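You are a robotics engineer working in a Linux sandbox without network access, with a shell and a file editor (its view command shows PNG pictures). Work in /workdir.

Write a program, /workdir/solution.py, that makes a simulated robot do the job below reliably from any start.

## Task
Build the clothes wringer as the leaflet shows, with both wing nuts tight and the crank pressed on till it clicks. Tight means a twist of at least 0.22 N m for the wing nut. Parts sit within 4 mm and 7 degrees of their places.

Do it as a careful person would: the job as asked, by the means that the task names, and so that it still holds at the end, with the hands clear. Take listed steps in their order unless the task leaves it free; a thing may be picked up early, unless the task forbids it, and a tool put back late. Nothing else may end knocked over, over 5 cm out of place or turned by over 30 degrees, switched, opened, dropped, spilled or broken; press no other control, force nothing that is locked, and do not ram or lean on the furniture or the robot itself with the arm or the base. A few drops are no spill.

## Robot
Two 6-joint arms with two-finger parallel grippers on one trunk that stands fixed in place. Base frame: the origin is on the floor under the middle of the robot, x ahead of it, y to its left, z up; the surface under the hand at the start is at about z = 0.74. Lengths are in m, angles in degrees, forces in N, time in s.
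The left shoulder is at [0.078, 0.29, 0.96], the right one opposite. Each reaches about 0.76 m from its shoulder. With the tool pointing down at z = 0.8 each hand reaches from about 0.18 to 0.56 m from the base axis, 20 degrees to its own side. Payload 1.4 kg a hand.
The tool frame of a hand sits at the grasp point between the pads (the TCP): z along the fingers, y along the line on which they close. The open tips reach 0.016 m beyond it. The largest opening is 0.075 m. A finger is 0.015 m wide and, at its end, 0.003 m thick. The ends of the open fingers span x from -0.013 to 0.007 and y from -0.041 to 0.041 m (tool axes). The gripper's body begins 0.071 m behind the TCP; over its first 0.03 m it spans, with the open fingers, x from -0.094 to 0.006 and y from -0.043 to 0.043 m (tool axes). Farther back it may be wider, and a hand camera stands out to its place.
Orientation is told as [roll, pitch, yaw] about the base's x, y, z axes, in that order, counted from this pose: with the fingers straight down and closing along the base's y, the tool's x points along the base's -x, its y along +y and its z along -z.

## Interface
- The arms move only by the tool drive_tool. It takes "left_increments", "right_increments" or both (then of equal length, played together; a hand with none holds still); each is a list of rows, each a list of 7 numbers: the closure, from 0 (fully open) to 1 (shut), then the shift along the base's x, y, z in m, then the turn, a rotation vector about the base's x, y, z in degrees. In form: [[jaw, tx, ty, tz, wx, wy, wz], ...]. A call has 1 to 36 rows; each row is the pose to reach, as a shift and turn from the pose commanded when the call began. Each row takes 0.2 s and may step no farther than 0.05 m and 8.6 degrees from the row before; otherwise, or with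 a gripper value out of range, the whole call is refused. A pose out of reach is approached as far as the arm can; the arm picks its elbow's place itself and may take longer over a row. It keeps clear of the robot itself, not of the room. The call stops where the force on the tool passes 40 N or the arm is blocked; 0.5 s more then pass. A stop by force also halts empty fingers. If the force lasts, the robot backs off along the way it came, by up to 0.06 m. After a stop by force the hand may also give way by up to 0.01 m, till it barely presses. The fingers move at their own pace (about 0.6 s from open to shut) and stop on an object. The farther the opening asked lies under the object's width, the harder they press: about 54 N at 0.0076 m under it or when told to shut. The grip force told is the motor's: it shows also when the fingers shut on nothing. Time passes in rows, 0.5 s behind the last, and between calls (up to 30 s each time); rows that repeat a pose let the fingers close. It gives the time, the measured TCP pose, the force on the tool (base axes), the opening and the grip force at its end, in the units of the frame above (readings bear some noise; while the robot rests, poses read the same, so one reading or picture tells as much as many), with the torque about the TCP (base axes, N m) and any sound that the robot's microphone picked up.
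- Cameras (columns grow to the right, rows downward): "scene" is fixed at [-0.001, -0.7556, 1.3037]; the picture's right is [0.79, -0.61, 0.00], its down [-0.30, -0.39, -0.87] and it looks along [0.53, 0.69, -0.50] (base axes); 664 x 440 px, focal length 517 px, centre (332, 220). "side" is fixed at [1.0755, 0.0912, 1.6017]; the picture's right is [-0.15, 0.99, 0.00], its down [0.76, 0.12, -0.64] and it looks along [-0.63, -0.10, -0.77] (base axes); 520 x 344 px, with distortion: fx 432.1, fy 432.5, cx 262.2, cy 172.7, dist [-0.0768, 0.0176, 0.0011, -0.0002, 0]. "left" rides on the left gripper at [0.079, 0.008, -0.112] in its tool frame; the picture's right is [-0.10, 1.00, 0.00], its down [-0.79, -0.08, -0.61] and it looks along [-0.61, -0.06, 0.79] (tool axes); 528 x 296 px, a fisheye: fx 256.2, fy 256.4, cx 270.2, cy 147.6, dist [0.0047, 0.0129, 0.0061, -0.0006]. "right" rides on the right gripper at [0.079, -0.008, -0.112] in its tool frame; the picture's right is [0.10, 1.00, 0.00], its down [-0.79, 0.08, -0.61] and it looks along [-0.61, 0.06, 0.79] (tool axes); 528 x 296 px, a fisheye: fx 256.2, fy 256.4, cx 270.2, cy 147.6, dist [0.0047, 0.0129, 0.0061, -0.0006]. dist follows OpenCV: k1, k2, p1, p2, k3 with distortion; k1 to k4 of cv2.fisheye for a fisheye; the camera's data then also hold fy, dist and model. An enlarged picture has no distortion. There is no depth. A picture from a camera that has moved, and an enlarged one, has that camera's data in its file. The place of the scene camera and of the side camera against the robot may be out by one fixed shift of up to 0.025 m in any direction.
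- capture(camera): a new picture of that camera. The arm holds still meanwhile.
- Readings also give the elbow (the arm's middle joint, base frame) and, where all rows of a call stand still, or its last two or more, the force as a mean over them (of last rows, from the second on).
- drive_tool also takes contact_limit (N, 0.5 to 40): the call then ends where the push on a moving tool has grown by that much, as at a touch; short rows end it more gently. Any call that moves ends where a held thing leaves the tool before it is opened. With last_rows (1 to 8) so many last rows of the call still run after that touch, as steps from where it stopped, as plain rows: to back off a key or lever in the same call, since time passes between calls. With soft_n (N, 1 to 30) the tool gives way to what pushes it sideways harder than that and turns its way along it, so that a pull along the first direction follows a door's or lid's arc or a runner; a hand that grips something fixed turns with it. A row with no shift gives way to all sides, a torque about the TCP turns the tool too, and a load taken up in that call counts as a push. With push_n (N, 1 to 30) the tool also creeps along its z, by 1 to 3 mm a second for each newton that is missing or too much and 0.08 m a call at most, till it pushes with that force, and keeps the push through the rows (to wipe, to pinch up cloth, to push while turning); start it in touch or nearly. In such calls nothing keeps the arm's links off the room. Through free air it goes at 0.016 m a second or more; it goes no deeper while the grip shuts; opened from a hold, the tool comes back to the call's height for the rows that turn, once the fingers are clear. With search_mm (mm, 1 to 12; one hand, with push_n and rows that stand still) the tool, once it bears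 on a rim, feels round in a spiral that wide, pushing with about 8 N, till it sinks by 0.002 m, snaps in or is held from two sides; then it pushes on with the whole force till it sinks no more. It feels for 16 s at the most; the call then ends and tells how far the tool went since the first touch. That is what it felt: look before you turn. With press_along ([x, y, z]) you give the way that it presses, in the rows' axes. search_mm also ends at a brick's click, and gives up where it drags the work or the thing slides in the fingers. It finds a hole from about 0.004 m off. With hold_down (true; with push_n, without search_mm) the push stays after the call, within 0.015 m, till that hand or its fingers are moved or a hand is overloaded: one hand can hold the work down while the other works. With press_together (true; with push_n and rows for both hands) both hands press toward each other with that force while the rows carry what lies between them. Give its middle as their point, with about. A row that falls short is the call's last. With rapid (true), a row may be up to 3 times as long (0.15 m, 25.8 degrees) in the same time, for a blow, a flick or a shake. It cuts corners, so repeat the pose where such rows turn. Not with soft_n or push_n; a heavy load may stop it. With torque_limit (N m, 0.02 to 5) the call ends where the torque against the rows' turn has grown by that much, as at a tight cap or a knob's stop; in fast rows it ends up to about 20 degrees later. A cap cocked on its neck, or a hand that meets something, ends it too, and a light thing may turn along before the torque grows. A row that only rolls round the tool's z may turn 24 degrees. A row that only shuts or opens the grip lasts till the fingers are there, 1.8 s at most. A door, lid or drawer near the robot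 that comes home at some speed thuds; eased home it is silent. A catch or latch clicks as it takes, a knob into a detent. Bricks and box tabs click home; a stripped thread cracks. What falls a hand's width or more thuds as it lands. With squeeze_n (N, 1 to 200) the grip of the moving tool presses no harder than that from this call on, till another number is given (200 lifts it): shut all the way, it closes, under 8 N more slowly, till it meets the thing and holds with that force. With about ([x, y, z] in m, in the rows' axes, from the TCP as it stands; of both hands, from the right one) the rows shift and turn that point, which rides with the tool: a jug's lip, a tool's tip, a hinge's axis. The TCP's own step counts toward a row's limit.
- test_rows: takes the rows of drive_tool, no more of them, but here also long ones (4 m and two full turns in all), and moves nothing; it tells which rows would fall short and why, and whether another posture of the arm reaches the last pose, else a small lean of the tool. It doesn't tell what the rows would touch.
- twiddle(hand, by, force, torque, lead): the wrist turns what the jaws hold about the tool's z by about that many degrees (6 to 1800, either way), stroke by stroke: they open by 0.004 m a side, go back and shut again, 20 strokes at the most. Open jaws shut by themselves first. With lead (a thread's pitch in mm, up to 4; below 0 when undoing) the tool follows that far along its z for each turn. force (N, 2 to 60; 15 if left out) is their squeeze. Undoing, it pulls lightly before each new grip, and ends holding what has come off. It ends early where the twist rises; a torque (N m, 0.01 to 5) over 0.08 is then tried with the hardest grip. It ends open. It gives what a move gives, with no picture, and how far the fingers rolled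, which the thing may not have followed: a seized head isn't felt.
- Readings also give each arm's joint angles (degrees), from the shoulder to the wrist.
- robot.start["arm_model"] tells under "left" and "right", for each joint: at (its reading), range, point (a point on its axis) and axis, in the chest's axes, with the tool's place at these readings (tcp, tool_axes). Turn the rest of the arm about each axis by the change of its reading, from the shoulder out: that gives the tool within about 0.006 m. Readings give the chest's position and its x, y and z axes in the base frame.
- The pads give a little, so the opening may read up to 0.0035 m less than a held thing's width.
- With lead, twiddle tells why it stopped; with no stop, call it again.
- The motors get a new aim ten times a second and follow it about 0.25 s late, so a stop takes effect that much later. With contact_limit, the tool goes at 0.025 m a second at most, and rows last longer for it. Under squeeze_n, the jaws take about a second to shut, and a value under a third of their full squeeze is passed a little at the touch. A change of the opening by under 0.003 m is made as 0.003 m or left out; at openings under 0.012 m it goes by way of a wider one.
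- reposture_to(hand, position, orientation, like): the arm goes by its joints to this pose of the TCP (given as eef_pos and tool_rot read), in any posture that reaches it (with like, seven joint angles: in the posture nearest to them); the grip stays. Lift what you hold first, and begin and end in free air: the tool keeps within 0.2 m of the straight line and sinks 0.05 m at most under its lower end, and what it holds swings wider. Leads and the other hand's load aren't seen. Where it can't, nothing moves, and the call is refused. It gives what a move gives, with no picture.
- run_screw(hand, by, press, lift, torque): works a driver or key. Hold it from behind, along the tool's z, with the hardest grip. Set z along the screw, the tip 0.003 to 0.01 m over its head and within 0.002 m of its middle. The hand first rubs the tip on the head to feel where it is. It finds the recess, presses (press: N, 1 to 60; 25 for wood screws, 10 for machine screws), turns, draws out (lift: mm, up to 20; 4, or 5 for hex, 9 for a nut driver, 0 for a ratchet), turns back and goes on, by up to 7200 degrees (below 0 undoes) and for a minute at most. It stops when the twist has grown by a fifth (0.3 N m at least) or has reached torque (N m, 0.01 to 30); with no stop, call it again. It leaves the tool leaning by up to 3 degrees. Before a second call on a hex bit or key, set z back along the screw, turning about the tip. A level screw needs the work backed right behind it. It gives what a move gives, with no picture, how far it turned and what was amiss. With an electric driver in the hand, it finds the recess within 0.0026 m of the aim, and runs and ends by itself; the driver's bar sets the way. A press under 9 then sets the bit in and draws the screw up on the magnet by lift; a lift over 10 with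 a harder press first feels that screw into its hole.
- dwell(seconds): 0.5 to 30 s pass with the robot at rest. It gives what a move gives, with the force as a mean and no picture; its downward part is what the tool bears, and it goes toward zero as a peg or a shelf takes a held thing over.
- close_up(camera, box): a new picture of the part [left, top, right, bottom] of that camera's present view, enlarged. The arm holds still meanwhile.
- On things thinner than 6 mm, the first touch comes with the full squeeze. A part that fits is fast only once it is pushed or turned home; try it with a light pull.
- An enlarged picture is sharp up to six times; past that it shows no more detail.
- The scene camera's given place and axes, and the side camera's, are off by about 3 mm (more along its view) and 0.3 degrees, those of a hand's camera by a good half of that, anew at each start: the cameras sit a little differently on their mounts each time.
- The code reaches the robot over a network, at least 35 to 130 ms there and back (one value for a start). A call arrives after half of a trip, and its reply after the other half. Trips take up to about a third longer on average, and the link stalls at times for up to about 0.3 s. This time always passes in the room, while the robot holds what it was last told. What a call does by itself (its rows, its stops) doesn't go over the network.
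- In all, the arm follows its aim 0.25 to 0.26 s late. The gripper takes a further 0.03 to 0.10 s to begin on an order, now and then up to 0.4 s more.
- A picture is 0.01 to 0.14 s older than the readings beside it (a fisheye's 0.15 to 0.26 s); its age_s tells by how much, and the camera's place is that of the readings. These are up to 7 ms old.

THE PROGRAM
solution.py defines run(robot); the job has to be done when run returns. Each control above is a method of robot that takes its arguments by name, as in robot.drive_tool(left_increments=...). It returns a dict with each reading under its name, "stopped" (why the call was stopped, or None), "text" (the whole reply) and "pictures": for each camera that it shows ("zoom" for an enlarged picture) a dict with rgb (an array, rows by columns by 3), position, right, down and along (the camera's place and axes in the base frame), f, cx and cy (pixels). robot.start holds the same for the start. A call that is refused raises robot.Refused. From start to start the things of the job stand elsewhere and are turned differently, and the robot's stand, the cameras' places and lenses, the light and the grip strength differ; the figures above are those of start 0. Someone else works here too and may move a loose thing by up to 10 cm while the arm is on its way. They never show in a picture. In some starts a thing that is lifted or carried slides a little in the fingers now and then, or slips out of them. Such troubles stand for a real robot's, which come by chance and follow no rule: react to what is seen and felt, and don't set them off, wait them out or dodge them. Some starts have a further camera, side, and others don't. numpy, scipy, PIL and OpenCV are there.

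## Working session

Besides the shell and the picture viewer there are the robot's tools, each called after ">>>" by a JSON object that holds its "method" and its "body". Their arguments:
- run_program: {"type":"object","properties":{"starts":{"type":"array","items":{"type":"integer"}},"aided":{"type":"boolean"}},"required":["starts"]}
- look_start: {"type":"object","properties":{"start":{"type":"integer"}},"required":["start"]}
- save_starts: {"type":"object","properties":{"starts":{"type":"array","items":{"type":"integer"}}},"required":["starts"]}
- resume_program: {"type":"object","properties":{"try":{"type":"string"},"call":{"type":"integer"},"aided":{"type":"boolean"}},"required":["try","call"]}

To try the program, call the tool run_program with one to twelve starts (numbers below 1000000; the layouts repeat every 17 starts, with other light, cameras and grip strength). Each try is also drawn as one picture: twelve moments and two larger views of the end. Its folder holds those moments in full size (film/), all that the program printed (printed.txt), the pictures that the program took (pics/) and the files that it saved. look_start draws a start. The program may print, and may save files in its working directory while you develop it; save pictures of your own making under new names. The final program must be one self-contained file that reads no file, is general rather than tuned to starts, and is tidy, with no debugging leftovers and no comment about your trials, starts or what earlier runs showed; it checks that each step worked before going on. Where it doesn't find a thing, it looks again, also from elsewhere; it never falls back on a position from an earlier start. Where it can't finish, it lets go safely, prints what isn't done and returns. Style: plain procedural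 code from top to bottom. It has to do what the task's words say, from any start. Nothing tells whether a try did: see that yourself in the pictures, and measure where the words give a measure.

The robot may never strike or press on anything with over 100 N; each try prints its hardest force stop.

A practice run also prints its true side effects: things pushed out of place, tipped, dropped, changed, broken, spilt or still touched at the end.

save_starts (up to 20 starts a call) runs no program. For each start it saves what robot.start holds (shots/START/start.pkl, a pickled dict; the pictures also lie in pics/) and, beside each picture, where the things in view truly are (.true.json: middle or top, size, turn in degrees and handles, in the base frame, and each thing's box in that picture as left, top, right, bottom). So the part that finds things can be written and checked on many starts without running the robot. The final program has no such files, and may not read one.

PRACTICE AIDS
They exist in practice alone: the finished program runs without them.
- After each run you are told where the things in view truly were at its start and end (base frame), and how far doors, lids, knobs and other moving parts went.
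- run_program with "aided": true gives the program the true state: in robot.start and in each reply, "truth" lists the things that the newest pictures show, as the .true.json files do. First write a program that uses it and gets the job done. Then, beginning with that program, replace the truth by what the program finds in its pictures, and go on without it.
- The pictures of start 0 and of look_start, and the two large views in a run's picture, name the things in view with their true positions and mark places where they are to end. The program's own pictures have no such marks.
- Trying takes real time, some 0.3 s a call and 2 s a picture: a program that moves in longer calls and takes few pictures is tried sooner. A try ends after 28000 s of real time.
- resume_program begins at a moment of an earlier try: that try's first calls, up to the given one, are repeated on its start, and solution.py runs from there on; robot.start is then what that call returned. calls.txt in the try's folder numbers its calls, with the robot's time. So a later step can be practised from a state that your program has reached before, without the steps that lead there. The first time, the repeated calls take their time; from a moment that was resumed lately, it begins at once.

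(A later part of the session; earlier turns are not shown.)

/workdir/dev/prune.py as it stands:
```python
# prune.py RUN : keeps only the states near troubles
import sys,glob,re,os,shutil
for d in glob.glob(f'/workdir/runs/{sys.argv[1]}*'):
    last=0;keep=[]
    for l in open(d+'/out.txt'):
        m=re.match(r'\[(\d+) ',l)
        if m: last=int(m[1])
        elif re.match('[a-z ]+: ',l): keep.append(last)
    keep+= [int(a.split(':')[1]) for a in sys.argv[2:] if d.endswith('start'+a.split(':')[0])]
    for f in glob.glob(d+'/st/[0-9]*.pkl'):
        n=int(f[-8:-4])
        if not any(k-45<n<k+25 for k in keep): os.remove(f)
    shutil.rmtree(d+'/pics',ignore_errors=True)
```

>>> {"method": "run_program", "body": {"starts": [104,116,117,120,123,124,125,126,127,128,78,131]}}

```text
start 104: the program ran to its end; ended at 2216 s after 1235 calls; force stops 0; side effects: none; picture: runs/057_start104/film.png
truly, at the start (base frame, m): wringer frame middle [0.605, 0.06, 0.843], turned -90.0 degrees; drip pan middle [0.605, -0.177, 0.759], turned 0.0 degrees; bottom bearing middle [0.486, 0.042, 0.758], turned 123.0 degrees; tall bearing middle [0.492, 0.174, 0.77], turned 5.0 degrees; pinned bearing middle [0.383, -0.029, 0.764], turned 163.0 degrees; coil spring middle [0.385, 0.031, 0.763], turned 145.0 degrees; feed board middle [0.545, 0.435, 0.761], turned 0.0 degrees; bottom bearing middle [0.367, 0.08, 0.755], turned -157.0 degrees; tall bearing middle [0.473, -0.086, 0.77], turned -90.0 degrees; pinned bearing middle [0.473, -0.028, 0.764], turned -90.0 degrees; coil spring middle [0.427, 0.026, 0.763], turned 105.0 degrees; feed board middle [0.545, -0.368, 0.761], turned 0.0 degrees; grey roller middle [0.543, 0.276, 0.77], turned -90.0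 degrees; cream roller middle [0.545, 0.356, 0.77], turned -90.0 degrees; red bridge middle [0.545, -0.285, 0.762], turned 0.0 degrees; wing nut middle [0.421, 0.163, 0.756], turned 138.0 degrees
truly, at the end (base frame, m): wringer frame middle [0.605, 0.06, 0.843], turned -90.0 degrees; drip pan middle [0.605, 0.06, 0.764], turned 90.0 degrees; bottom bearing middle [0.605, -0.065, 0.82], turned 90.0 degrees; tall bearing middle [0.606, -0.065, 0.853], turned -90.0 degrees; pinned bearing middle [0.605, 0.185, 0.891], turned -90.0 degrees; coil spring middle [0.605, 0.185, 0.909], turned -144.0 degrees; feed board middle [0.662, 0.059, 0.843], turned -90.0 degrees; bottom bearing middle [0.605, 0.186, 0.82], turned -90.0 degrees; tall bearing middle [0.605, 0.186, 0.853], turned -90.0 degrees; pinned bearing middle [0.605, -0.064, 0.891], turned -90.0 degrees; coil spring middle [0.605, -0.064, 0.909], turned 67.0 degrees; feed board middle [0.549, 0.059, 0.843], turned 90.0 degrees; grey roller middle [0.606, 0.049, 0.83], turned 0.0 degrees; cream roller middle [0.606, 0.061, 0.875], turned -180.0 degrees; red bridge middle [0.605, 0.061, 0.931], turned 90.0 degrees; wing nut middle [0.626, -0.065, 0.947], turned 40.0 degrees

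start 116: the program ran to its end; ended at 2039 s after 1111 calls; force stops 0; side effects: none; picture: runs/057_start116/film.png
truly, at the start (base frame, m): wringer frame middle [0.455, 0.11, 0.843], turned -90.0 degrees; drip pan middle [0.455, -0.127, 0.759], turned 0.0 degrees; bottom bearing middle [0.335, 0.124, 0.758], turned -33.0 degrees; tall bearing middle [0.323, 0.256, 0.77], turned -90.0 degrees; pinned bearing middle [0.323, 0.198, 0.764], turned -90.0 degrees; coil spring middle [0.22, 0.187, 0.755], turned -111.0 degrees; feed board middle [0.395, 0.485, 0.761], turned 0.0 degrees; bottom bearing middle [0.257, 0.147, 0.758], turned -178.0 degrees; tall bearing middle [0.323, -0.036, 0.77], turned -90.0 degrees; pinned bearing middle [0.331, 0.048, 0.764], turned 117.0 degrees; coil spring middle [0.247, 0.098, 0.763], turned 131.0 degrees; feed board middle [0.395, -0.318, 0.761], turned 0.0 degrees; grey roller middle [0.393, 0.326, 0.77], turned -90.0 degrees; cream roller middle [0.395, 0.406, 0.77], turned -90.0 degrees; red bridge middle [0.395, -0.235, 0.762], turned 0.0 degrees; wing nut middle [0.274, 0.256, 0.756], turned 110.0 degrees
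truly, at the end (base frame, m): wringer frame middle [0.454, 0.11, 0.843], turned -90.0 degrees; drip pan middle [0.455, 0.111, 0.764], turned -90.0 degrees; bottom bearing middle [0.455, -0.014, 0.82], turned -90.0 degrees; tall bearing middle [0.455, -0.014, 0.853], turned -90.0 degrees; pinned bearing middle [0.455, -0.014, 0.891], turned -90.0 degrees; coil spring middle [0.455, -0.014, 0.909], turned 56.0 degrees; feed board middle [0.51, 0.11, 0.843], turned -90.0 degrees; bottom bearing middle [0.454, 0.236, 0.82], turned -90.0 degrees; tall bearing middle [0.454, 0.236, 0.853], turned -90.0 degrees; pinned bearing middle [0.454, 0.236, 0.891], turned 91.0 degrees; coil spring middle [0.454, 0.236, 0.909], turned -135.0 degrees; feed board middle [0.398, 0.111, 0.843], turned 90.0 degrees; grey roller middle [0.455, 0.099, 0.83], turned 0.0 degrees; cream roller middle [0.455, 0.11, 0.875], turned -180.0 degrees; red bridge middle [0.454, 0.11, 0.931], turned 90.0 degrees; wing nut middle [0.475, -0.015, 0.947], turned 155.0 degrees

start 117: the program ran to its end; ended at 2098 s after 1211 calls; force stops 0; side effects: none; picture: runs/057_start117/film.png
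truly, at the start (base frame, m): wringer frame middle [0.505, -0.09, 0.843], turned -90.0 degrees; drip pan middle [0.505, -0.327, 0.759], turned 0.0 degrees; bottom bearing middle [0.373, -0.06, 0.758], turned -90.0 degrees; tall bearing middle [0.352, 0.061, 0.77], turned -173.0 degrees; pinned bearing middle [0.373, -0.002, 0.764], turned -90.0 degrees; coil spring middle [0.253, -0.024, 0.748], turned 88.0 degrees; feed board middle [0.445, 0.285, 0.761], turned 0.0 degrees; bottom bearing middle [0.342, -0.115, 0.758], turned -178.0 degrees; tall bearing middle [0.373, -0.236, 0.77], turned -90.0 degrees; pinned bearing middle [0.342, -0.179, 0.764], turned 14.0 degrees; coil spring middle [0.263, -0.116, 0.755], turned 68.0 degrees; feed board middle [0.445, -0.518, 0.761], turned 0.0 degrees; grey roller middle [0.443, 0.126, 0.77], turned -90.0 degrees; cream roller middle [0.445, 0.206, 0.77], turned -90.0 degrees; red bridge middle [0.445, -0.435, 0.762], turned 0.0 degrees; wing nut middle [0.304, 0.02, 0.758], turned -90.0 degrees
truly, at the end (base frame, m): wringer frame middle [0.505, -0.09, 0.843], turned -90.0 degrees; drip pan middle [0.506, -0.091, 0.764], turned -90.0 degrees; bottom bearing middle [0.506, 0.036, 0.82], turned -90.0 degrees; tall bearing middle [0.506, 0.036, 0.853], turned 90.0 degrees; pinned bearing middle [0.505, -0.214, 0.891], turned -90.0 degrees; coil spring middle [0.506, -0.214, 0.909], turned 70.0 degrees; feed board middle [0.449, -0.09, 0.843], turned -90.0 degrees; bottom bearing middle [0.505, -0.215, 0.82], turned 90.0 degrees; tall bearing middle [0.505, -0.214, 0.853], turned -90.0 degrees; pinned bearing middle [0.506, 0.035, 0.891], turned 90.0 degrees; coil spring middle [0.507, 0.035, 0.909], turned 144.0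 degrees; feed board middle [0.562, -0.089, 0.843], turned 90.0 degrees; grey roller middle [0.506, -0.101, 0.83], turned 0.0 degrees; cream roller middle [0.506, -0.089, 0.875], turned 180.0 degrees; red bridge middle [0.505, -0.09, 0.931], turned 90.0 degrees; wing nut middle [0.526, -0.215, 0.947], turned -151.0 degrees

start 120: the program ran to its end; ended at 2567 s after 1368 calls; force stops 0; side effects: none; picture: runs/057_start120/film.png
truly, at the start (base frame, m): wringer frame middle [0.555, -0.04, 0.843], turned -90.0 degrees; drip pan middle [0.557, -0.278, 0.759], turned 0.0 degrees; bottom bearing middle [0.393, 0.053, 0.758], turned 102.0 degrees; tall bearing middle [0.423, 0.106, 0.77], turned -90.0 degrees; pinned bearing middle [0.314, -0.076, 0.76], turned 96.0 degrees; coil spring middle [0.307, -0.026, 0.748], turned -90.0 degrees; feed board middle [0.495, 0.335, 0.761], turned 0.0 degrees; bottom bearing middle [0.444, -0.073, 0.758], turned -48.0 degrees; tall bearing middle [0.446, -0.184, 0.77], turned -27.0 degrees; pinned bearing middle [0.423, -0.128, 0.764], turned -90.0 degrees; coil spring middle [0.378, -0.003, 0.763], turned 145.0 degrees; feed board middle [0.497, -0.469, 0.761], turned 0.0 degrees; grey roller middle [0.493, 0.176, 0.77], turned -90.0 degrees; cream roller middle [0.495, 0.256, 0.77], turned -90.0 degrees; red bridge middle [0.497, -0.386, 0.762], turned 0.0 degrees; wing nut middle [0.323, 0.066, 0.748], turned 46.0 degrees
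truly, at the end (base frame, m): wringer frame middle [0.555, -0.04, 0.843], turned -90.0 degrees; drip pan middle [0.555, -0.04, 0.764], turned 90.0 degrees; bottom bearing middle [0.555, 0.086, 0.82], turned 90.0 degrees; tall bearing middle [0.555, 0.086, 0.853], turned -90.0 degrees; pinned bearing middle [0.555, -0.165, 0.891], turned -90.0 degrees; coil spring middle [0.556, 0.084, 0.909], turned -66.0 degrees; feed board middle [0.612, -0.041, 0.843], turned -90.0 degrees; bottom bearing middle [0.556, -0.165, 0.82], turned -90.0 degrees; tall bearing middle [0.555, -0.165, 0.853], turned -90.0 degrees; pinned bearing middle [0.555, 0.085, 0.891], turned -90.0 degrees; coil spring middle [0.554, -0.165, 0.909], turned 54.0 degrees; feed board middle [0.499, -0.04, 0.843], turned 90.0 degrees; grey roller middle [0.555, -0.051, 0.83], turned 0.0 degrees; cream roller middle [0.556, -0.038, 0.875], turned 180.0 degrees; red bridge middle [0.556, -0.039, 0.931], turned 90.0 degrees; wing nut middle [0.576, -0.165, 0.947], turned 37.0 degrees

start 123: the program ran to its end; ended at 2016 s after 1133 calls; force stops 0; side effects: none; picture: runs/057_start123/film.png
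truly, at the start (base frame, m): wringer frame middle [0.555, -0.09, 0.843], turned -90.0 degrees; drip pan middle [0.555, -0.327, 0.759], turned 0.0 degrees; bottom bearing middle [0.323, -0.128, 0.756], turned -107.0 degrees; tall bearing middle [0.423, 0.056, 0.77], turned -90.0 degrees; pinned bearing middle [0.423, -0.002, 0.764], turned -90.0 degrees; coil spring middle [0.444, -0.052, 0.763], turned -12.0 degrees; feed board middle [0.495, 0.285, 0.761], turned 0.0 degrees; bottom bearing middle [0.371, -0.05, 0.758], turned 75.0 degrees; tall bearing middle [0.423, -0.236, 0.77], turned -90.0 degrees; pinned bearing middle [0.423, -0.178, 0.764], turned -90.0 degrees; coil spring middle [0.315, -0.054, 0.755], turned 22.0 degrees; feed board middle [0.495, -0.518, 0.761], turned 0.0 degrees; grey roller middle [0.493, 0.126, 0.77], turned -90.0 degrees; cream roller middle [0.495, 0.206, 0.77], turned -90.0 degrees; red bridge middle [0.495, -0.435, 0.762], turned 0.0 degrees; wing nut middle [0.354, 0.02, 0.758], turned -90.0 degrees
truly, at the end (base frame, m): wringer frame middle [0.554, -0.09, 0.843], turned -90.0 degrees; drip pan middle [0.555, -0.091, 0.764], turned 90.0 degrees; bottom bearing middle [0.554, -0.215, 0.82], turned -90.0 degrees; tall bearing middle [0.555, 0.035, 0.853], turned -90.0 degrees; pinned bearing middle [0.555, 0.035, 0.891], turned -90.0 degrees; coil spring middle [0.555, -0.215, 0.909], turned -24.0 degrees; feed board middle [0.498, -0.09, 0.843], turned -90.0 degrees; bottom bearing middle [0.555, 0.035, 0.82], turned 90.0 degrees; tall bearing middle [0.554, -0.215, 0.853], turned -90.0 degrees; pinned bearing middle [0.554, -0.215, 0.891], turned -90.0 degrees; coil spring middle [0.556, 0.035, 0.909], turned 99.0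 degrees; feed board middle [0.611, -0.09, 0.843], turned 90.0 degrees; grey roller middle [0.554, -0.101, 0.83], turned 0.0 degrees; cream roller middle [0.555, -0.088, 0.875], turned 179.0 degrees; red bridge middle [0.554, -0.089, 0.931], turned 90.0 degrees; wing nut middle [0.534, 0.035, 0.947], turned -8.0 degrees

start 124: the program ran to its end; ended at 2214 s after 1196 calls; force stops 0; side effects: none; picture: runs/057_start124/film.png
truly, at the start (base frame, m): wringer frame middle [0.455, 0.01, 0.843], turned -90.0 degrees; drip pan middle [0.455, -0.227, 0.759], turned 0.0 degrees; bottom bearing middle [0.343, 0.033, 0.758], turned 13.0 degrees; tall bearing middle [0.323, 0.156, 0.77], turned -90.0 degrees; pinned bearing middle [0.3, 0.093, 0.764], turned -69.0 degrees; coil spring middle [0.291, -0.036, 0.763], turned 52.0 degrees; feed board middle [0.395, 0.385, 0.761], turned 0.0 degrees; bottom bearing middle [0.215, 0.046, 0.754], turned 21.0 degrees; tall bearing middle [0.347, -0.111, 0.77], turned -178.0 degrees; pinned bearing middle [0.227, -0.042, 0.761], turned 108.0 degrees; coil spring middle [0.301, 0.012, 0.763], turned -155.0 degrees; feed board middle [0.395, -0.418, 0.761], turned 0.0 degrees; grey roller middle [0.393, 0.226, 0.77], turned -90.0 degrees; cream roller middle [0.395, 0.306, 0.77], turned -90.0 degrees; red bridge middle [0.395, -0.335, 0.762], turned 0.0 degrees; wing nut middle [0.251, 0.147, 0.755], turned 172.0 degrees
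truly, at the end (base frame, m): wringer frame middle [0.455, 0.01, 0.843], turned -90.0 degrees; drip pan middle [0.454, 0.01, 0.764], turned 90.0 degrees; bottom bearing middle [0.455, 0.135, 0.82], turned 90.0 degrees; tall bearing middle [0.455, -0.115, 0.853], turned -90.0 degrees; pinned bearing middle [0.455, -0.115, 0.891], turned -90.0 degrees; coil spring middle [0.456, -0.115, 0.909], turned -9.0 degrees; feed board middle [0.511, 0.009, 0.843], turned -90.0 degrees; bottom bearing middle [0.455, -0.115, 0.82], turned -90.0 degrees; tall bearing middle [0.455, 0.135, 0.853], turned -90.0 degrees; pinned bearing middle [0.455, 0.135, 0.891], turned -90.0 degrees; coil spring middle [0.455, 0.136, 0.909], turned -95.0 degrees; feed board middle [0.398, 0.009, 0.843], turned 90.0 degrees; grey roller middle [0.454, -0.001, 0.83], turned 0.0 degrees; cream roller middle [0.455, 0.012, 0.875], turned -180.0 degrees; red bridge middle [0.455, 0.01, 0.931], turned 90.0 degrees; wing nut middle [0.476, -0.115, 0.947], turned 155.0 degrees

start 125: the program ran to its end; ended at 3001 s after 1644 calls; force stops 0; side effects: none; picture: runs/057_start125/film.png
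truly, at the start (base frame, m): wringer frame middle [0.505, -0.09, 0.843], turned -90.0 degrees; drip pan middle [0.505, -0.327, 0.759], turned 0.0 degrees; bottom bearing middle [0.359, -0.071, 0.758], turned -71.0 degrees; tall bearing middle [0.373, 0.056, 0.77], turned -90.0 degrees; pinned bearing middle [0.348, -0.005, 0.764], turned 3.0 degrees; coil spring middle [0.261, -0.085, 0.755], turned -125.0 degrees; feed board middle [0.445, 0.285, 0.761], turned 0.0 degrees; bottom bearing middle [0.313, -0.152, 0.758], turned 106.0 degrees; tall bearing middle [0.373, -0.236, 0.77], turned -90.0 degrees; pinned bearing middle [0.373, -0.178, 0.764], turned -90.0 degrees; coil spring middle [0.417, -0.041, 0.755], turned 35.0 degrees; feed board middle [0.445, -0.518, 0.761], turned 0.0 degrees; grey roller middle [0.443, 0.126, 0.77], turned -90.0 degrees; cream roller middle [0.445, 0.206, 0.77], turned -90.0 degrees; red bridge middle [0.445, -0.435, 0.762], turned 0.0 degrees; wing nut middle [0.28, 0.05, 0.756], turned -123.0 degrees
truly, at the end (base frame, m): wringer frame middle [0.505, -0.09, 0.843], turned -90.0 degrees; drip pan middle [0.506, -0.089, 0.764], turned 90.0 degrees; bottom bearing middle [0.506, 0.036, 0.82], turned -90.0 degrees; tall bearing middle [0.505, 0.035, 0.853], turned -90.0 degrees; pinned bearing middle [0.505, 0.035, 0.891], turned 90.0 degrees; coil spring middle [0.505, 0.035, 0.909], turned -50.0 degrees; feed board middle [0.449, -0.089, 0.843], turned -90.0 degrees; bottom bearing middle [0.505, -0.214, 0.82], turned 90.0 degrees; tall bearing middle [0.505, -0.215, 0.853], turned -90.0 degrees; pinned bearing middle [0.505, -0.215, 0.891], turned -90.0 degrees; coil spring middle [0.506, -0.215, 0.909], turned -23.0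 degrees; feed board middle [0.562, -0.089, 0.843], turned 90.0 degrees; grey roller middle [0.505, -0.074, 0.83], turned 180.0 degrees; cream roller middle [0.505, -0.088, 0.875], turned 180.0 degrees; red bridge middle [0.505, -0.09, 0.931], turned 90.0 degrees; wing nut middle [0.525, -0.215, 0.947], turned -148.0 degrees

start 126: the program ran to its end; ended at 2254 s after 1190 calls; force stops 0; side effects: none; picture: runs/057_start126/film.png
truly, at the start (base frame, m): wringer frame middle [0.605, -0.04, 0.843], turned -90.0 degrees; drip pan middle [0.605, -0.277, 0.759], turned 0.0 degrees; bottom bearing middle [0.45, 0.005, 0.758], turned -64.0 degrees; tall bearing middle [0.473, 0.106, 0.77], turned -90.0 degrees; pinned bearing middle [0.477, -0.074, 0.764], turned -79.0 degrees; coil spring middle [0.472, 0.054, 0.763], turned 129.0 degrees; feed board middle [0.545, 0.335, 0.761], turned 0.0 degrees; bottom bearing middle [0.363, -0.11, 0.75], turned -6.0 degrees; tall bearing middle [0.473, -0.186, 0.77], turned -90.0 degrees; pinned bearing middle [0.462, -0.133, 0.764], turned 119.0 degrees; coil spring middle [0.425, -0.081, 0.763], turned -154.0 degrees; feed board middle [0.545, -0.468, 0.761], turned 0.0 degrees; grey roller middle [0.543, 0.176, 0.77], turned -90.0 degrees; cream roller middle [0.545, 0.256, 0.77], turned -90.0 degrees; red bridge middle [0.545, -0.385, 0.762], turned 0.0 degrees; wing nut middle [0.416, 0.105, 0.756], turned 51.0 degrees
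truly, at the end (base frame, m): wringer frame middle [0.605, -0.04, 0.843], turned -90.0 degrees; drip pan middle [0.605, -0.041, 0.764], turned 89.0 degrees; bottom bearing middle [0.605, 0.085, 0.82], turned -90.0 degrees; tall bearing middle [0.605, 0.085, 0.853], turned -90.0 degrees; pinned bearing middle [0.605, 0.085, 0.891], turned -90.0 degrees; coil spring middle [0.606, 0.086, 0.909], turned 172.0 degrees; feed board middle [0.548, -0.039, 0.843], turned -90.0 degrees; bottom bearing middle [0.605, -0.165, 0.82], turned -90.0 degrees; tall bearing middle [0.605, -0.165, 0.853], turned -91.0 degrees; pinned bearing middle [0.605, -0.165, 0.891], turned 90.0 degrees; coil spring middle [0.605, -0.164, 0.909], turned 157.0 degrees; feed board middle [0.66, -0.039, 0.843], turned 90.0 degrees; grey roller middle [0.606, -0.051, 0.83], turned 0.0 degrees; cream roller middle [0.605, -0.038, 0.875], turned -180.0 degrees; red bridge middle [0.604, -0.039, 0.931], turned 90.0 degrees; wing nut middle [0.625, -0.165, 0.947], turned 22.0 degrees

start 127: the program ran to its end; ended at 2029 s after 1122 calls; force stops 0; side effects: none; picture: runs/057_start127/film.png
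truly, at the start (base frame, m): wringer frame middle [0.555, 0.11, 0.843], turned -90.0 degrees; drip pan middle [0.558, -0.135, 0.759], turned -1.0 degrees; bottom bearing middle [0.423, 0.14, 0.758], turned -90.0 degrees; tall bearing middle [0.39, 0.249, 0.77], turned 96.0 degrees; pinned bearing middle [0.423, 0.198, 0.764], turned -90.0 degrees; coil spring middle [0.338, 0.054, 0.763], turned -120.0 degrees; feed board middle [0.495, 0.485, 0.761], turned 0.0 degrees; bottom bearing middle [0.423, 0.08, 0.758], turned -90.0 degrees; tall bearing middle [0.423, -0.036, 0.77], turned -90.0 degrees; pinned bearing middle [0.316, 0.155, 0.761], turned 111.0 degrees; coil spring middle [0.301, 0.092, 0.748], turned -87.0 degrees; feed board middle [0.493, -0.324, 0.761], turned -1.0 degrees; grey roller middle [0.493, 0.326, 0.77], turned -90.0 degrees; cream roller middle [0.495, 0.406, 0.77], turned -90.0 degrees; red bridge middle [0.495, -0.241, 0.762], turned -1.0 degrees; wing nut middle [0.323, 0.221, 0.748], turned 174.0 degrees
truly, at the end (base frame, m): wringer frame middle [0.555, 0.11, 0.843], turned -90.0 degrees; drip pan middle [0.554, 0.11, 0.764], turned 90.0 degrees; bottom bearing middle [0.555, -0.015, 0.82], turned -90.0 degrees; tall bearing middle [0.555, -0.015, 0.853], turned 90.0 degrees; pinned bearing middle [0.555, 0.235, 0.891], turned -90.0 degrees; coil spring middle [0.556, 0.235, 0.909], turned -23.0 degrees; feed board middle [0.612, 0.109, 0.843], turned -90.0 degrees; bottom bearing middle [0.554, 0.236, 0.82], turned -90.0 degrees; tall bearing middle [0.555, 0.236, 0.853], turned -90.0 degrees; pinned bearing middle [0.555, -0.014, 0.891], turned -90.0 degrees; coil spring middle [0.556, -0.014, 0.909], turned -64.0 degrees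; feed board middle [0.498, 0.111, 0.843], turned 90.0 degrees; grey roller middle [0.554, 0.099, 0.83], turned 0.0 degrees; cream roller middle [0.556, 0.11, 0.875], turned -180.0 degrees; red bridge middle [0.555, 0.11, 0.931], turned 90.0 degrees; wing nut middle [0.575, -0.015, 0.947], turned 167.0 degrees

start 128: the program ran to its end; ended at 3002 s after 1303 calls; force stops 0; side effects: wr apron0 is still touched; picture: runs/057_start128/film.png
truly, at the start (base frame, m): wringer frame middle [0.455, -0.04, 0.843], turned -90.0 degrees; drip pan middle [0.455, -0.277, 0.759], turned 0.0 degrees; bottom bearing middle [0.231, -0.035, 0.758], turned -66.0 degrees; tall bearing middle [0.323, 0.106, 0.77], turned -90.0 degrees; pinned bearing middle [0.323, 0.048, 0.764], turned -90.0 degrees; coil spring middle [0.205, 0.015, 0.748], turned -90.0 degrees; feed board middle [0.395, 0.335, 0.761], turned 0.0 degrees; bottom bearing middle [0.358, -0.071, 0.755], turned 0.0 degrees; tall bearing middle [0.323, -0.186, 0.77], turned -90.0 degrees; pinned bearing middle [0.351, -0.128, 0.761], turned 97.0 degrees; coil spring middle [0.245, -0.114, 0.763], turned -72.0 degrees; feed board middle [0.395, -0.468, 0.761], turned 0.0 degrees; grey roller middle [0.393, 0.176, 0.77], turned -90.0 degrees; cream roller middle [0.395, 0.256, 0.77], turned -90.0 degrees; red bridge middle [0.368, -0.377, 0.762], turned 3.0 degrees; wing nut middle [0.255, 0.108, 0.756], turned -54.0 degrees
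truly, at the end (base frame, m): wringer frame middle [0.455, -0.04, 0.843], turned -90.0 degrees; drip pan middle [0.455, -0.041, 0.764], turned 89.0 degrees; bottom bearing middle [0.455, 0.085, 0.82], turned 90.0 degrees; tall bearing middle [0.455, 0.085, 0.853], turned -90.0 degrees; pinned bearing middle [0.455, -0.164, 0.891], turned -90.0 degrees; coil spring middle [0.455, -0.165, 0.909], turned 25.0 degrees; feed board middle [0.395, -0.04, 0.875], turned -90.0 degrees; bottom bearing middle [0.456, -0.166, 0.82], turned -90.0 degrees; tall bearing middle [0.455, -0.165, 0.853], turned -90.0 degrees; pinned bearing middle [0.455, 0.085, 0.891], turned 90.0 degrees; coil spring middle [0.454, 0.085, 0.909], turned 19.0 degrees; feed board middle [0.511, -0.039, 0.843], turned 90.0 degrees; grey roller middle [0.456, -0.054, 0.83], turned 0.0 degrees; cream roller middle [0.455, -0.039, 0.875], turned -180.0 degrees; red bridge middle [0.455, -0.04, 0.931], turned 90.0 degrees; wing nut middle [0.475, -0.165, 0.947], turned -140.0 degrees

start 78: the program ran to its end; ended at 2010 s after 1147 calls; force stops 0; side effects: none; picture: runs/057_start78/film.png
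truly, at the start (base frame, m): wringer frame middle [0.505, 0.06, 0.843], turned -90.0 degrees; drip pan middle [0.505, -0.177, 0.759], turned 0.0 degrees; bottom bearing middle [0.38, 0.09, 0.758], turned -92.0 degrees; tall bearing middle [0.359, 0.203, 0.77], turned 135.0 degrees; pinned bearing middle [0.314, 0.025, 0.764], turned -118.0 degrees; coil spring middle [0.29, -0.023, 0.763], turned -60.0 degrees; feed board middle [0.445, 0.435, 0.761], turned 0.0 degrees; bottom bearing middle [0.283, 0.124, 0.757], turned -80.0 degrees; tall bearing middle [0.374, -0.086, 0.77], turned -92.0 degrees; pinned bearing middle [0.376, -0.028, 0.764], turned -92.0 degrees; coil spring middle [0.403, 0.007, 0.763], turned -94.0 degrees; feed board middle [0.445, -0.368, 0.761], turned 0.0 degrees; grey roller middle [0.443, 0.276, 0.77], turned -90.0 degrees; cream roller middle [0.445, 0.356, 0.77], turned -90.0 degrees; red bridge middle [0.445, -0.285, 0.762], turned 0.0 degrees; wing nut middle [0.314, 0.172, 0.758], turned -92.0 degrees
truly, at the end (base frame, m): wringer frame middle [0.505, 0.06, 0.843], turned -90.0 degrees; drip pan middle [0.504, 0.06, 0.764], turned 90.0 degrees; bottom bearing middle [0.504, 0.186, 0.82], turned -90.0 degrees; tall bearing middle [0.504, -0.065, 0.853], turned 90.0 degrees; pinned bearing middle [0.505, -0.064, 0.891], turned -90.0 degrees; coil spring middle [0.505, 0.185, 0.909], turned 1.0 degrees; feed board middle [0.561, 0.059, 0.843], turned -90.0 degrees; bottom bearing middle [0.504, -0.065, 0.82], turned 90.0 degrees; tall bearing middle [0.504, 0.186, 0.853], turned -90.0 degrees; pinned bearing middle [0.505, 0.185, 0.891], turned -90.0 degrees; coil spring middle [0.505, -0.065, 0.909], turned -117.0 degrees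; feed board middle [0.449, 0.06, 0.843], turned 90.0 degrees; grey roller middle [0.504, 0.049, 0.83], turned 0.0 degrees; cream roller middle [0.504, 0.061, 0.875], turned -180.0 degrees; red bridge middle [0.505, 0.06, 0.931], turned 90.0 degrees; wing nut middle [0.484, 0.185, 0.947], turned -61.0 degrees

start 131: the program ran to its end; ended at 2086 s after 1144 calls; force stops 0; side effects: none; picture: runs/057_start131/film.png
truly, at the start (base frame, m): wringer frame middle [0.505, -0.04, 0.843], turned -90.0 degrees; drip pan middle [0.505, -0.277, 0.759], turned 0.0 degrees; bottom bearing middle [0.394, -0.035, 0.758], turned 18.0 degrees; tall bearing middle [0.392, 0.1, 0.77], turned -10.0 degrees; pinned bearing middle [0.373, 0.048, 0.764], turned -90.0 degrees; coil spring middle [0.264, 0.049, 0.755], turned 128.0 degrees; feed board middle [0.445, 0.335, 0.761], turned 0.0 degrees; bottom bearing middle [0.308, -0.035, 0.758], turned -87.0 degrees; tall bearing middle [0.373, -0.186, 0.77], turned -90.0 degrees; pinned bearing middle [0.373, -0.128, 0.764], turned -90.0 degrees; coil spring middle [0.317, -0.096, 0.763], turned -33.0 degrees; feed board middle [0.445, -0.468, 0.761], turned 0.0 degrees; grey roller middle [0.443, 0.176, 0.77], turned -90.0 degrees; cream roller middle [0.445, 0.256, 0.77], turned -90.0 degrees; red bridge middle [0.445, -0.385, 0.762], turned 0.0 degrees; wing nut middle [0.328, 0.091, 0.756], turned -67.0 degrees
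truly, at the end (base frame, m): wringer frame middle [0.505, -0.04, 0.843], turned -90.0 degrees; drip pan middle [0.504, -0.041, 0.764], turned 90.0 degrees; bottom bearing middle [0.504, 0.086, 0.82], turned 90.0 degrees; tall bearing middle [0.505, -0.164, 0.853], turned -90.0 degrees; pinned bearing middle [0.506, 0.085, 0.891], turned -90.0 degrees; coil spring middle [0.506, 0.085, 0.909], turned -129.0 degrees; feed board middle [0.449, -0.04, 0.843], turned -90.0 degrees; bottom bearing middle [0.505, -0.165, 0.82], turned -90.0 degrees; tall bearing middle [0.505, 0.086, 0.853], turned -90.0 degrees; pinned bearing middle [0.505, -0.164, 0.891], turned -90.0 degrees; coil spring middle [0.505, -0.164, 0.909], turned -140.0 degrees; feed board middle [0.562, -0.039, 0.843], turned 90.0 degrees; grey roller middle [0.505, -0.051, 0.83], turned 0.0 degrees; cream roller middle [0.505, -0.038, 0.875], turned -180.0 degrees; red bridge middle [0.505, -0.04, 0.931], turned 90.0 degrees; wing nut middle [0.485, 0.085, 0.947], turned -9.0 degrees
```

```bash
cd /workdir; du -sh runs/057* | tail -12; for d in runs/057_*; do echo "== $d"; grep -E "^[a-zA-Z]|END|heard" $d/out.txt | uniq -c | cut -c1-170; done
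```

```text
952M	runs/057_start104
839M	runs/057_start116
856M	runs/057_start117
1.2G	runs/057_start120
844M	runs/057_start123
845M	runs/057_start124
1.4G	runs/057_start125
923M	runs/057_start126
810M	runs/057_start127
918M	runs/057_start128
881M	runs/057_start131
890M	runs/057_start78
== runs/057_start104
      1 spring: something holds the spring back
      1 spring: the right arm was stopped: stopped in row 10 (right hand): the arm was blocked; the commanded pose is now the measured one
      1 spring: the right arm was stopped: a pose was out of reach
      1 [1227 2198s] SOUND heard: snap
      1 The wringer is built.
      1 [1235 2216s] END wall 5233 cpu 625
== runs/057_start116
      1 spring: the right arm was stopped: a pose was out of reach
      1 spring: the spring has shifted in the fingers
      1 [1103 2022s] SOUND heard: snap
      1 The wringer is built.
      1 [1111 2039s] END wall 4800 cpu 618
== runs/057_start117
      1 crank: the crank was missed by the fingers, which shut to 0 mm
      1 [1202 2077s] SOUND heard: snap
      1 The wringer is built.
      1 [1211 2098s] END wall 5118 cpu 614
== runs/057_start120
      4 spring: the spring is not where it was
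      1 spring: something holds the spring back
      1 [1359 2547s] SOUND heard: snap
      1 The wringer is built.
      1 [1368 2567s] END wall 6086 cpu 769
== runs/057_start123
      1 crank: the right arm was stopped: stopped in row 5 (right hand): the held thing left the tool; the commanded pose is now the measured one
      1 crank: the crank has slipped out of the fingers
      1 [1124 1996s] SOUND heard: snap
      1 The wringer is built.
      1 [1133 2016s] END wall 4811 cpu 592
== runs/057_start124
      1 pinned bearing: the pinned bearing is not where it was
      1 wing nut: the wing nut is not where it was
      4 wing nut: the left arm fell short of its goal
      1 [1187 2196s] SOUND heard: snap
      1 The wringer is built.
      1 [1196 2214s] END wall 5159 cpu 610
== runs/057_start125
      1 pinned bearing: the pinned bearing sits amiss
      8 crank: the crank sits amiss
      1 Traceback (most recent call last):
      1 [1644 3001s] END wall 6121 cpu 881
== runs/057_start126
      1 spring: the spring was missed by the fingers, which shut to 0 mm
      1 wing nut: the wing nut was missed by the fingers, which shut to 0 mm
      1 crank: the crank did not click
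      1 [1182 2236s] SOUND heard: snap
      1 The wringer is built.
      1 [1190 2254s] END wall 5390 cpu 626
== runs/057_start127
      1 tall bearing: the tall bearing is not where it was
      1 [1113 2010s] SOUND heard: snap
      1 The wringer is built.
      1 [1122 2029s] END wall 4958 cpu 564
== runs/057_start128
      1 bottom bearing: the bottom bearing was missed by the fingers, which shut to 0 mm
      1 bottom bearing: the right arm was stopped: a pose was out of reach
      1 spring: the spring is not where it was
      1 spring: a spring is missing
      1 spring: the spring is not in its seat
      2 spring: the right arm was stopped: a pose was out of reach
      1 Traceback (most recent call last):
      1 [1303 3002s] END wall 6139 cpu 1212
== runs/057_start131
      1 crank: no clear way for the right arm
      1 [1135 2067s] SOUND heard: snap
      1 The wringer is built.
      1 [1144 2086s] END wall 5019 cpu 628
== runs/057_start78
      1 tall bearing: the tall bearing is not where it was
      1 [1138 1992s] SOUND heard: snap
      1 The wringer is built.
      1 [1147 2010s] END wall 5106 cpu 589
```

```bash
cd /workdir
python3 dev/prune.py 057 125:30 125:60 125:250 125:290 125:330 >/dev/null 2>&1 &
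grep -n -iE "grey" runs/057_start125/out.txt | head -60 | cut -c1-150; grep -n -iE "grey" runs/057_start117/out.txt | head -12 | cut -c1-150; wait; du -sh /workdir
```

```text
159:[144 275s] TAKE l grey roller [-34.  217.9  30.6] w44 tilt18 yaw-55 [  1.  -20.    3.9]
160:[147 281s]  fit l grey roller 0.66 n100 x1 e23 [-3.8  0.8 -1.1] [ 0.  -0.1  0.4]
161:[149 284s]  fit l grey roller 0.71 n119 x0 e34 [-1.5  0.1 -0. ] [-0.   0.1  0.3]
162:[151 286s]  fit l grey roller 0.82 n119 x0 e47 [-1.4 -0.2  0.5] [-0.1  0.3  0.2]
164:[155 290s]  fit l grey roller 0.88 n107 x0 e49 [-0.3  0.4  0.7] [0.  0.4 0. ]
165:[155 290s] INSERT l grey roller [ 0.   0.  89.2] h1 tilt60 yaw-10
166:[158 298s]  fit l grey roller 0.85 n106 x0 e45 [0.1 0.7 0.1] [ 0.2 -0.   0.5]
168:[159 298s]  fit l grey roller 0.84 n103 x0 e43 [-0.2  1.3 -0. ] [ 0.1 -0.1  0. ]
172:[161 306s]  fit r grey roller 0.49 n92 x4 e5 [ 2.9 -1.9 -4.4] [0.7 0.  0.5]
173:[161 306s]  fit r grey roller 0.49 n94 x1 e6 BOLD [ 3.3 -1.6 -4.5] [0.9 0.  1. ]
176:[162 306s]  fit r grey roller 0.54 n229 x3 e26 [ 3.   1.1 -1.5] [-0.4  0.2  0.2]
177:[162 306s]  fit r grey roller 0.54 n228 x0 e27 BOLD [ 3.4  1.4 -1.6] [-0.4  0.4  0.2]
181:[164 311s]  fit l grey roller 0.88 n98 x0 e45 [-0.3  0.3  0.1] [-0.1  0.1 -0.1]
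183:[165 311s]  fit r grey roller 0.49 n233 x0 e16 [ 0.  -0.3  0.1] [ 0.1 -0.3  0.7]
184:[165 311s]  fit r grey roller 0.49 n235 x0 e16 BOLD [ 0.  -0.3  0.1] [ 0.3 -0.3  1.3]
187:[167 315s]  fit l grey roller 0.85 n99 x0 e42 [-0.3  0.4  0.2] [-0.   0.  -0.1]
189:[168 315s]  fit r grey roller 0.45 n207 x0 e5 [-0.  -0.2  0.4] [0.1 0.2 0.6]
190:[168 315s]  fit r grey roller 0.46 n205 x1 e7 BOLD [ 5.4  3.2 -1.9] [-0.8  0.3 -0.5]
194:[173 323s]  fit l grey roller 0.76 n100 x0 e34 [-0.1  0.4  0. ] [-0.3  0.1 -0.2]
196:[174 323s]  fit r grey roller 0.45 n119 x7 e1 [ 0.4 -2.9  0.1] [ 0.1 -0.2  0.3]
197:[174 323s]  fit r grey roller 0.54 n52 x34 e-6 BOLD [ 42.   28.4 -30.8] [15.1  0.3 21.5]
200:[180 334s]  fit l grey roller 0.83 n118 x3 e47 [ 0.6  3.3 -0.4] [-0.1 -0.3  0.2]
202:[181 334s]  fit r grey roller 0.40 n118 x2 e-3 [-1.3  1.1  1. ] [0.2 0.6 0.3]
203:[181 334s]  fit r grey roller 0.33 n160 x11 e-18 BOLD [-8.3 17.1  7.2] [-0.   0.8  1. ]
207:[181 334s] == CK grey roller wall 1150 cpu 174
1530:[1003 1836s]  fit r grey roller 0.16 n63 x3 e-18 [0.  3.8 1.1] [-0.1 -0.   0.3]
1531:[1003 1836s]  fit r grey roller 0.50 n26 x19 e-4 BOLD [-23.7  21.2  -2.1] [1.2 0.  0.1]
1533:[1005 1840s]  fit r grey roller 0.36 n63 x23 e-12 [-5.4  8.6  2.3] [ 0.1 -0.  -0.1]
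1534:[1005 1840s]  fit r grey roller 0.49 n68 x27 e-4 BOLD [21.4 -2.7 26.9] [1.8 0.2 1.4]
1654:[1104 2032s]  fit r grey roller 0.33 n63 x6 e-8 [-3.3  4.7  0.5] [0. 0. 0.]
1655:[1104 2032s]  fit r grey roller 0.46 n22 x20 e-6 BOLD [-23.3  24.1  -0.4] [ 0.4 -0.   0.2]
1657:[1106 2037s]  fit r grey roller 0.36 n63 x22 e-11 [-5.1  9.2  1.7] [ 0.1 -0.  -0.2]
1658:[1106 2037s]  fit r grey roller 0.36 n100 x12 e-10 BOLD [  3.5 -19.2 -12.5] [ 0.6 -0.  -0.5]
1785:[1181 2162s]  fit r grey roller 0.35 n64 x2 e-5 [0.7 3.1 0.4] [0.1 0.  0. ]
1786:[1181 2162s]  fit r grey roller 0.48 n23 x17 e-4 BOLD [-23.2  21.1  -1.4] [ 0.7 -0.   0.8]
1788:[1183 2167s]  fit r grey roller 0.35 n62 x19 e-11 [-4.1  8.7  1.5] [ 0.1 -0.   0. ]
1789:[1183 2167s]  fit r grey roller 0.39 n88 x11 e-7 BOLD [  3.9 -17.8 -13. ] [ 0.6  0.2 -0.7]
1897:[1247 2282s]  fit r grey roller 0.31 n65 x4 e-8 [-4.   1.3  0.1] [ 0.   0.  -0.1]
1898:[1247 2282s]  fit r grey roller 0.42 n24 x18 e-6 BOLD [-23.3  21.8  -1.7] [ 0.6 -0.   0.4]
1900:[1249 2287s]  fit r grey roller 0.38 n62 x23 e-10 [-4.7  9.3  1.9] [-0.  -0.  -0.1]
1901:[1249 2287s]  fit r grey roller 0.39 n99 x27 e-12 BOLD [17.5 -4.6 30.3] [0.5 0.4 0.1]
2010:[1316 2407s]  fit r grey roller 0.32 n63 x3 e-7 [0.3 4.  1.1] [-0.1 -0.   0.7]
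2011:[1316 2407s]  fit r grey roller 0.47 n23 x21 e-6 BOLD [-23.4  24.9  -0.7] [0.4 0.  0.4]
2013:[1318 2412s]  fit r grey roller 0.39 n62 x22 e-9 [-4.5  9.4  1.9] [ 0.  -0.  -0.1]
2014:[1318 2412s]  fit r grey roller 0.44 n81 x12 e-2 BOLD [  3.4 -19.2 -13.2] [ 0.8 -0.1 -1. ]
2125:[1390 2546s]  fit r grey roller 0.38 n55 x25 e-10 [-0.3 11.1  2.7] [-0.1 -0.  -0.1]
2126:[1390 2546s]  fit r grey roller 0.48 n27 x18 e-4 BOLD [-23.2  20.2  -0.7] [ 0.5 -0.   0.3]
2128:[1392 2551s]  fit r grey roller 0.35 n62 x20 e-11 [-4.6  8.8  1.7] [-0. -0. -0.]
2129:[1392 2551s]  fit r grey roller 0.36 n60 x2 e-4 BOLD [-5.5  8.   2.1] [-0.5  0.1  0.1]
2237:[1456 2670s]  fit r grey roller 0.34 n61 x6 e-7 [0.4 5.4 1.5] [ 0. -0. -0.]
2238:[1456 2670s]  fit r grey roller 0.47 n25 x18 e-5 BOLD [-23.3  21.2  -1.1] [ 0.6 -0.   1.2]
2240:[1458 2675s]  fit r grey roller 0.34 n65 x25 e-14 [-5.   8.7  2.8] [-0.1 -0.   0.1]
2241:[1458 2675s]  fit r grey roller 0.40 n100 x26 e-11 BOLD [15.  -5.7 30.5] [0.6 0.5 0. ]
2353:[1530 2804s]  fit r grey roller 0.34 n64 x2 e-6 [-0.5  3.4  0.3] [ 0. -0.  0.]
2354:[1530 2804s]  fit r grey roller 0.38 n23 x17 e-7 BOLD [-23.2  21.4  -0.4] [0.5 0.  0.4]
2356:[1532 2809s]  fit r grey roller 0.36 n63 x21 e-11 [-5.1  9.1  1.3] [-0. -0.  0.]
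2357:[1532 2809s]  fit r grey roller 0.38 n100 x25 e-12 BOLD [16.5 -4.1 29.4] [0.6 0.5 0. ]
2464:[1591 2922s]  fit r grey roller 0.33 n66 x0 e-6 [ 0.6  1.4 -0.6] [0.  0.  0.1]
2465:[1591 2922s]  fit r grey roller 0.43 n27 x17 e-6 BOLD [-23.2  20.    1.1] [-0.3  0.   0.7]
2467:[1593 2927s]  fit r grey roller 0.37 n82 x41 e-17 [-4.6  5.8 -6.3] [-0.5 -0.   0.3]
158:[143 266s] TAKE l grey roller [-63.2 218.5  30.9] w44 tilt15 yaw-91 [  1.  -20.   -3.9]
159:[146 273s]  fit l grey roller 0.77 n109 x0 e38 [-0.  -0.6  0.6] [ 0.  -0.3 -0.2]
160:[148 275s]  fit l grey roller 0.84 n106 x0 e44 [2.4 0.4 0. ] [ 0.  -0.5  0.1]
161:[150 278s]  fit l grey roller 0.86 n106 x0 e47 [ 0.7 -0.2  0.1] [ 0.  -0.4  0.3]
163:[154 282s]  fit l grey roller 0.78 n93 x1 e33 [1.2 0.3 1.1] [ 0.  -0.1 -0.1]
164:[154 282s] INSERT l grey roller [ 0.   0.  89.2] h1 tilt75 yaw1
165:[157 292s]  fit l grey roller 0.71 n86 x1 e25 [ 0.2 -3.9  0.5] [ 0.2  0.  -0.9]
167:[158 292s]  fit l grey roller 0.77 n86 x1 e30 [-0.4 -0.8 -0. ] [0.4 0.  0.2]
171:[160 300s]  fit r grey roller 0.52 n93 x0 e9 [-0.9  1.3 -0.4] [ 0.2 -0.   0.2]
172:[160 300s]  fit r grey roller 0.51 n91 x1 e8 BOLD [ 4.5  1.6 -4.6] [2.4 0.2 3. ]
175:[161 300s]  fit r grey roller 0.56 n190 x2 e25 [ 1.   0.8 -1.5] [ 1.4 -0.2  1.8]
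176:[161 300s]  fit r grey roller 0.55 n178 x4 e22 BOLD [ 6.7  1.4 -6.1] [4.2 1.1 5.7]
4.8G	/workdir
```

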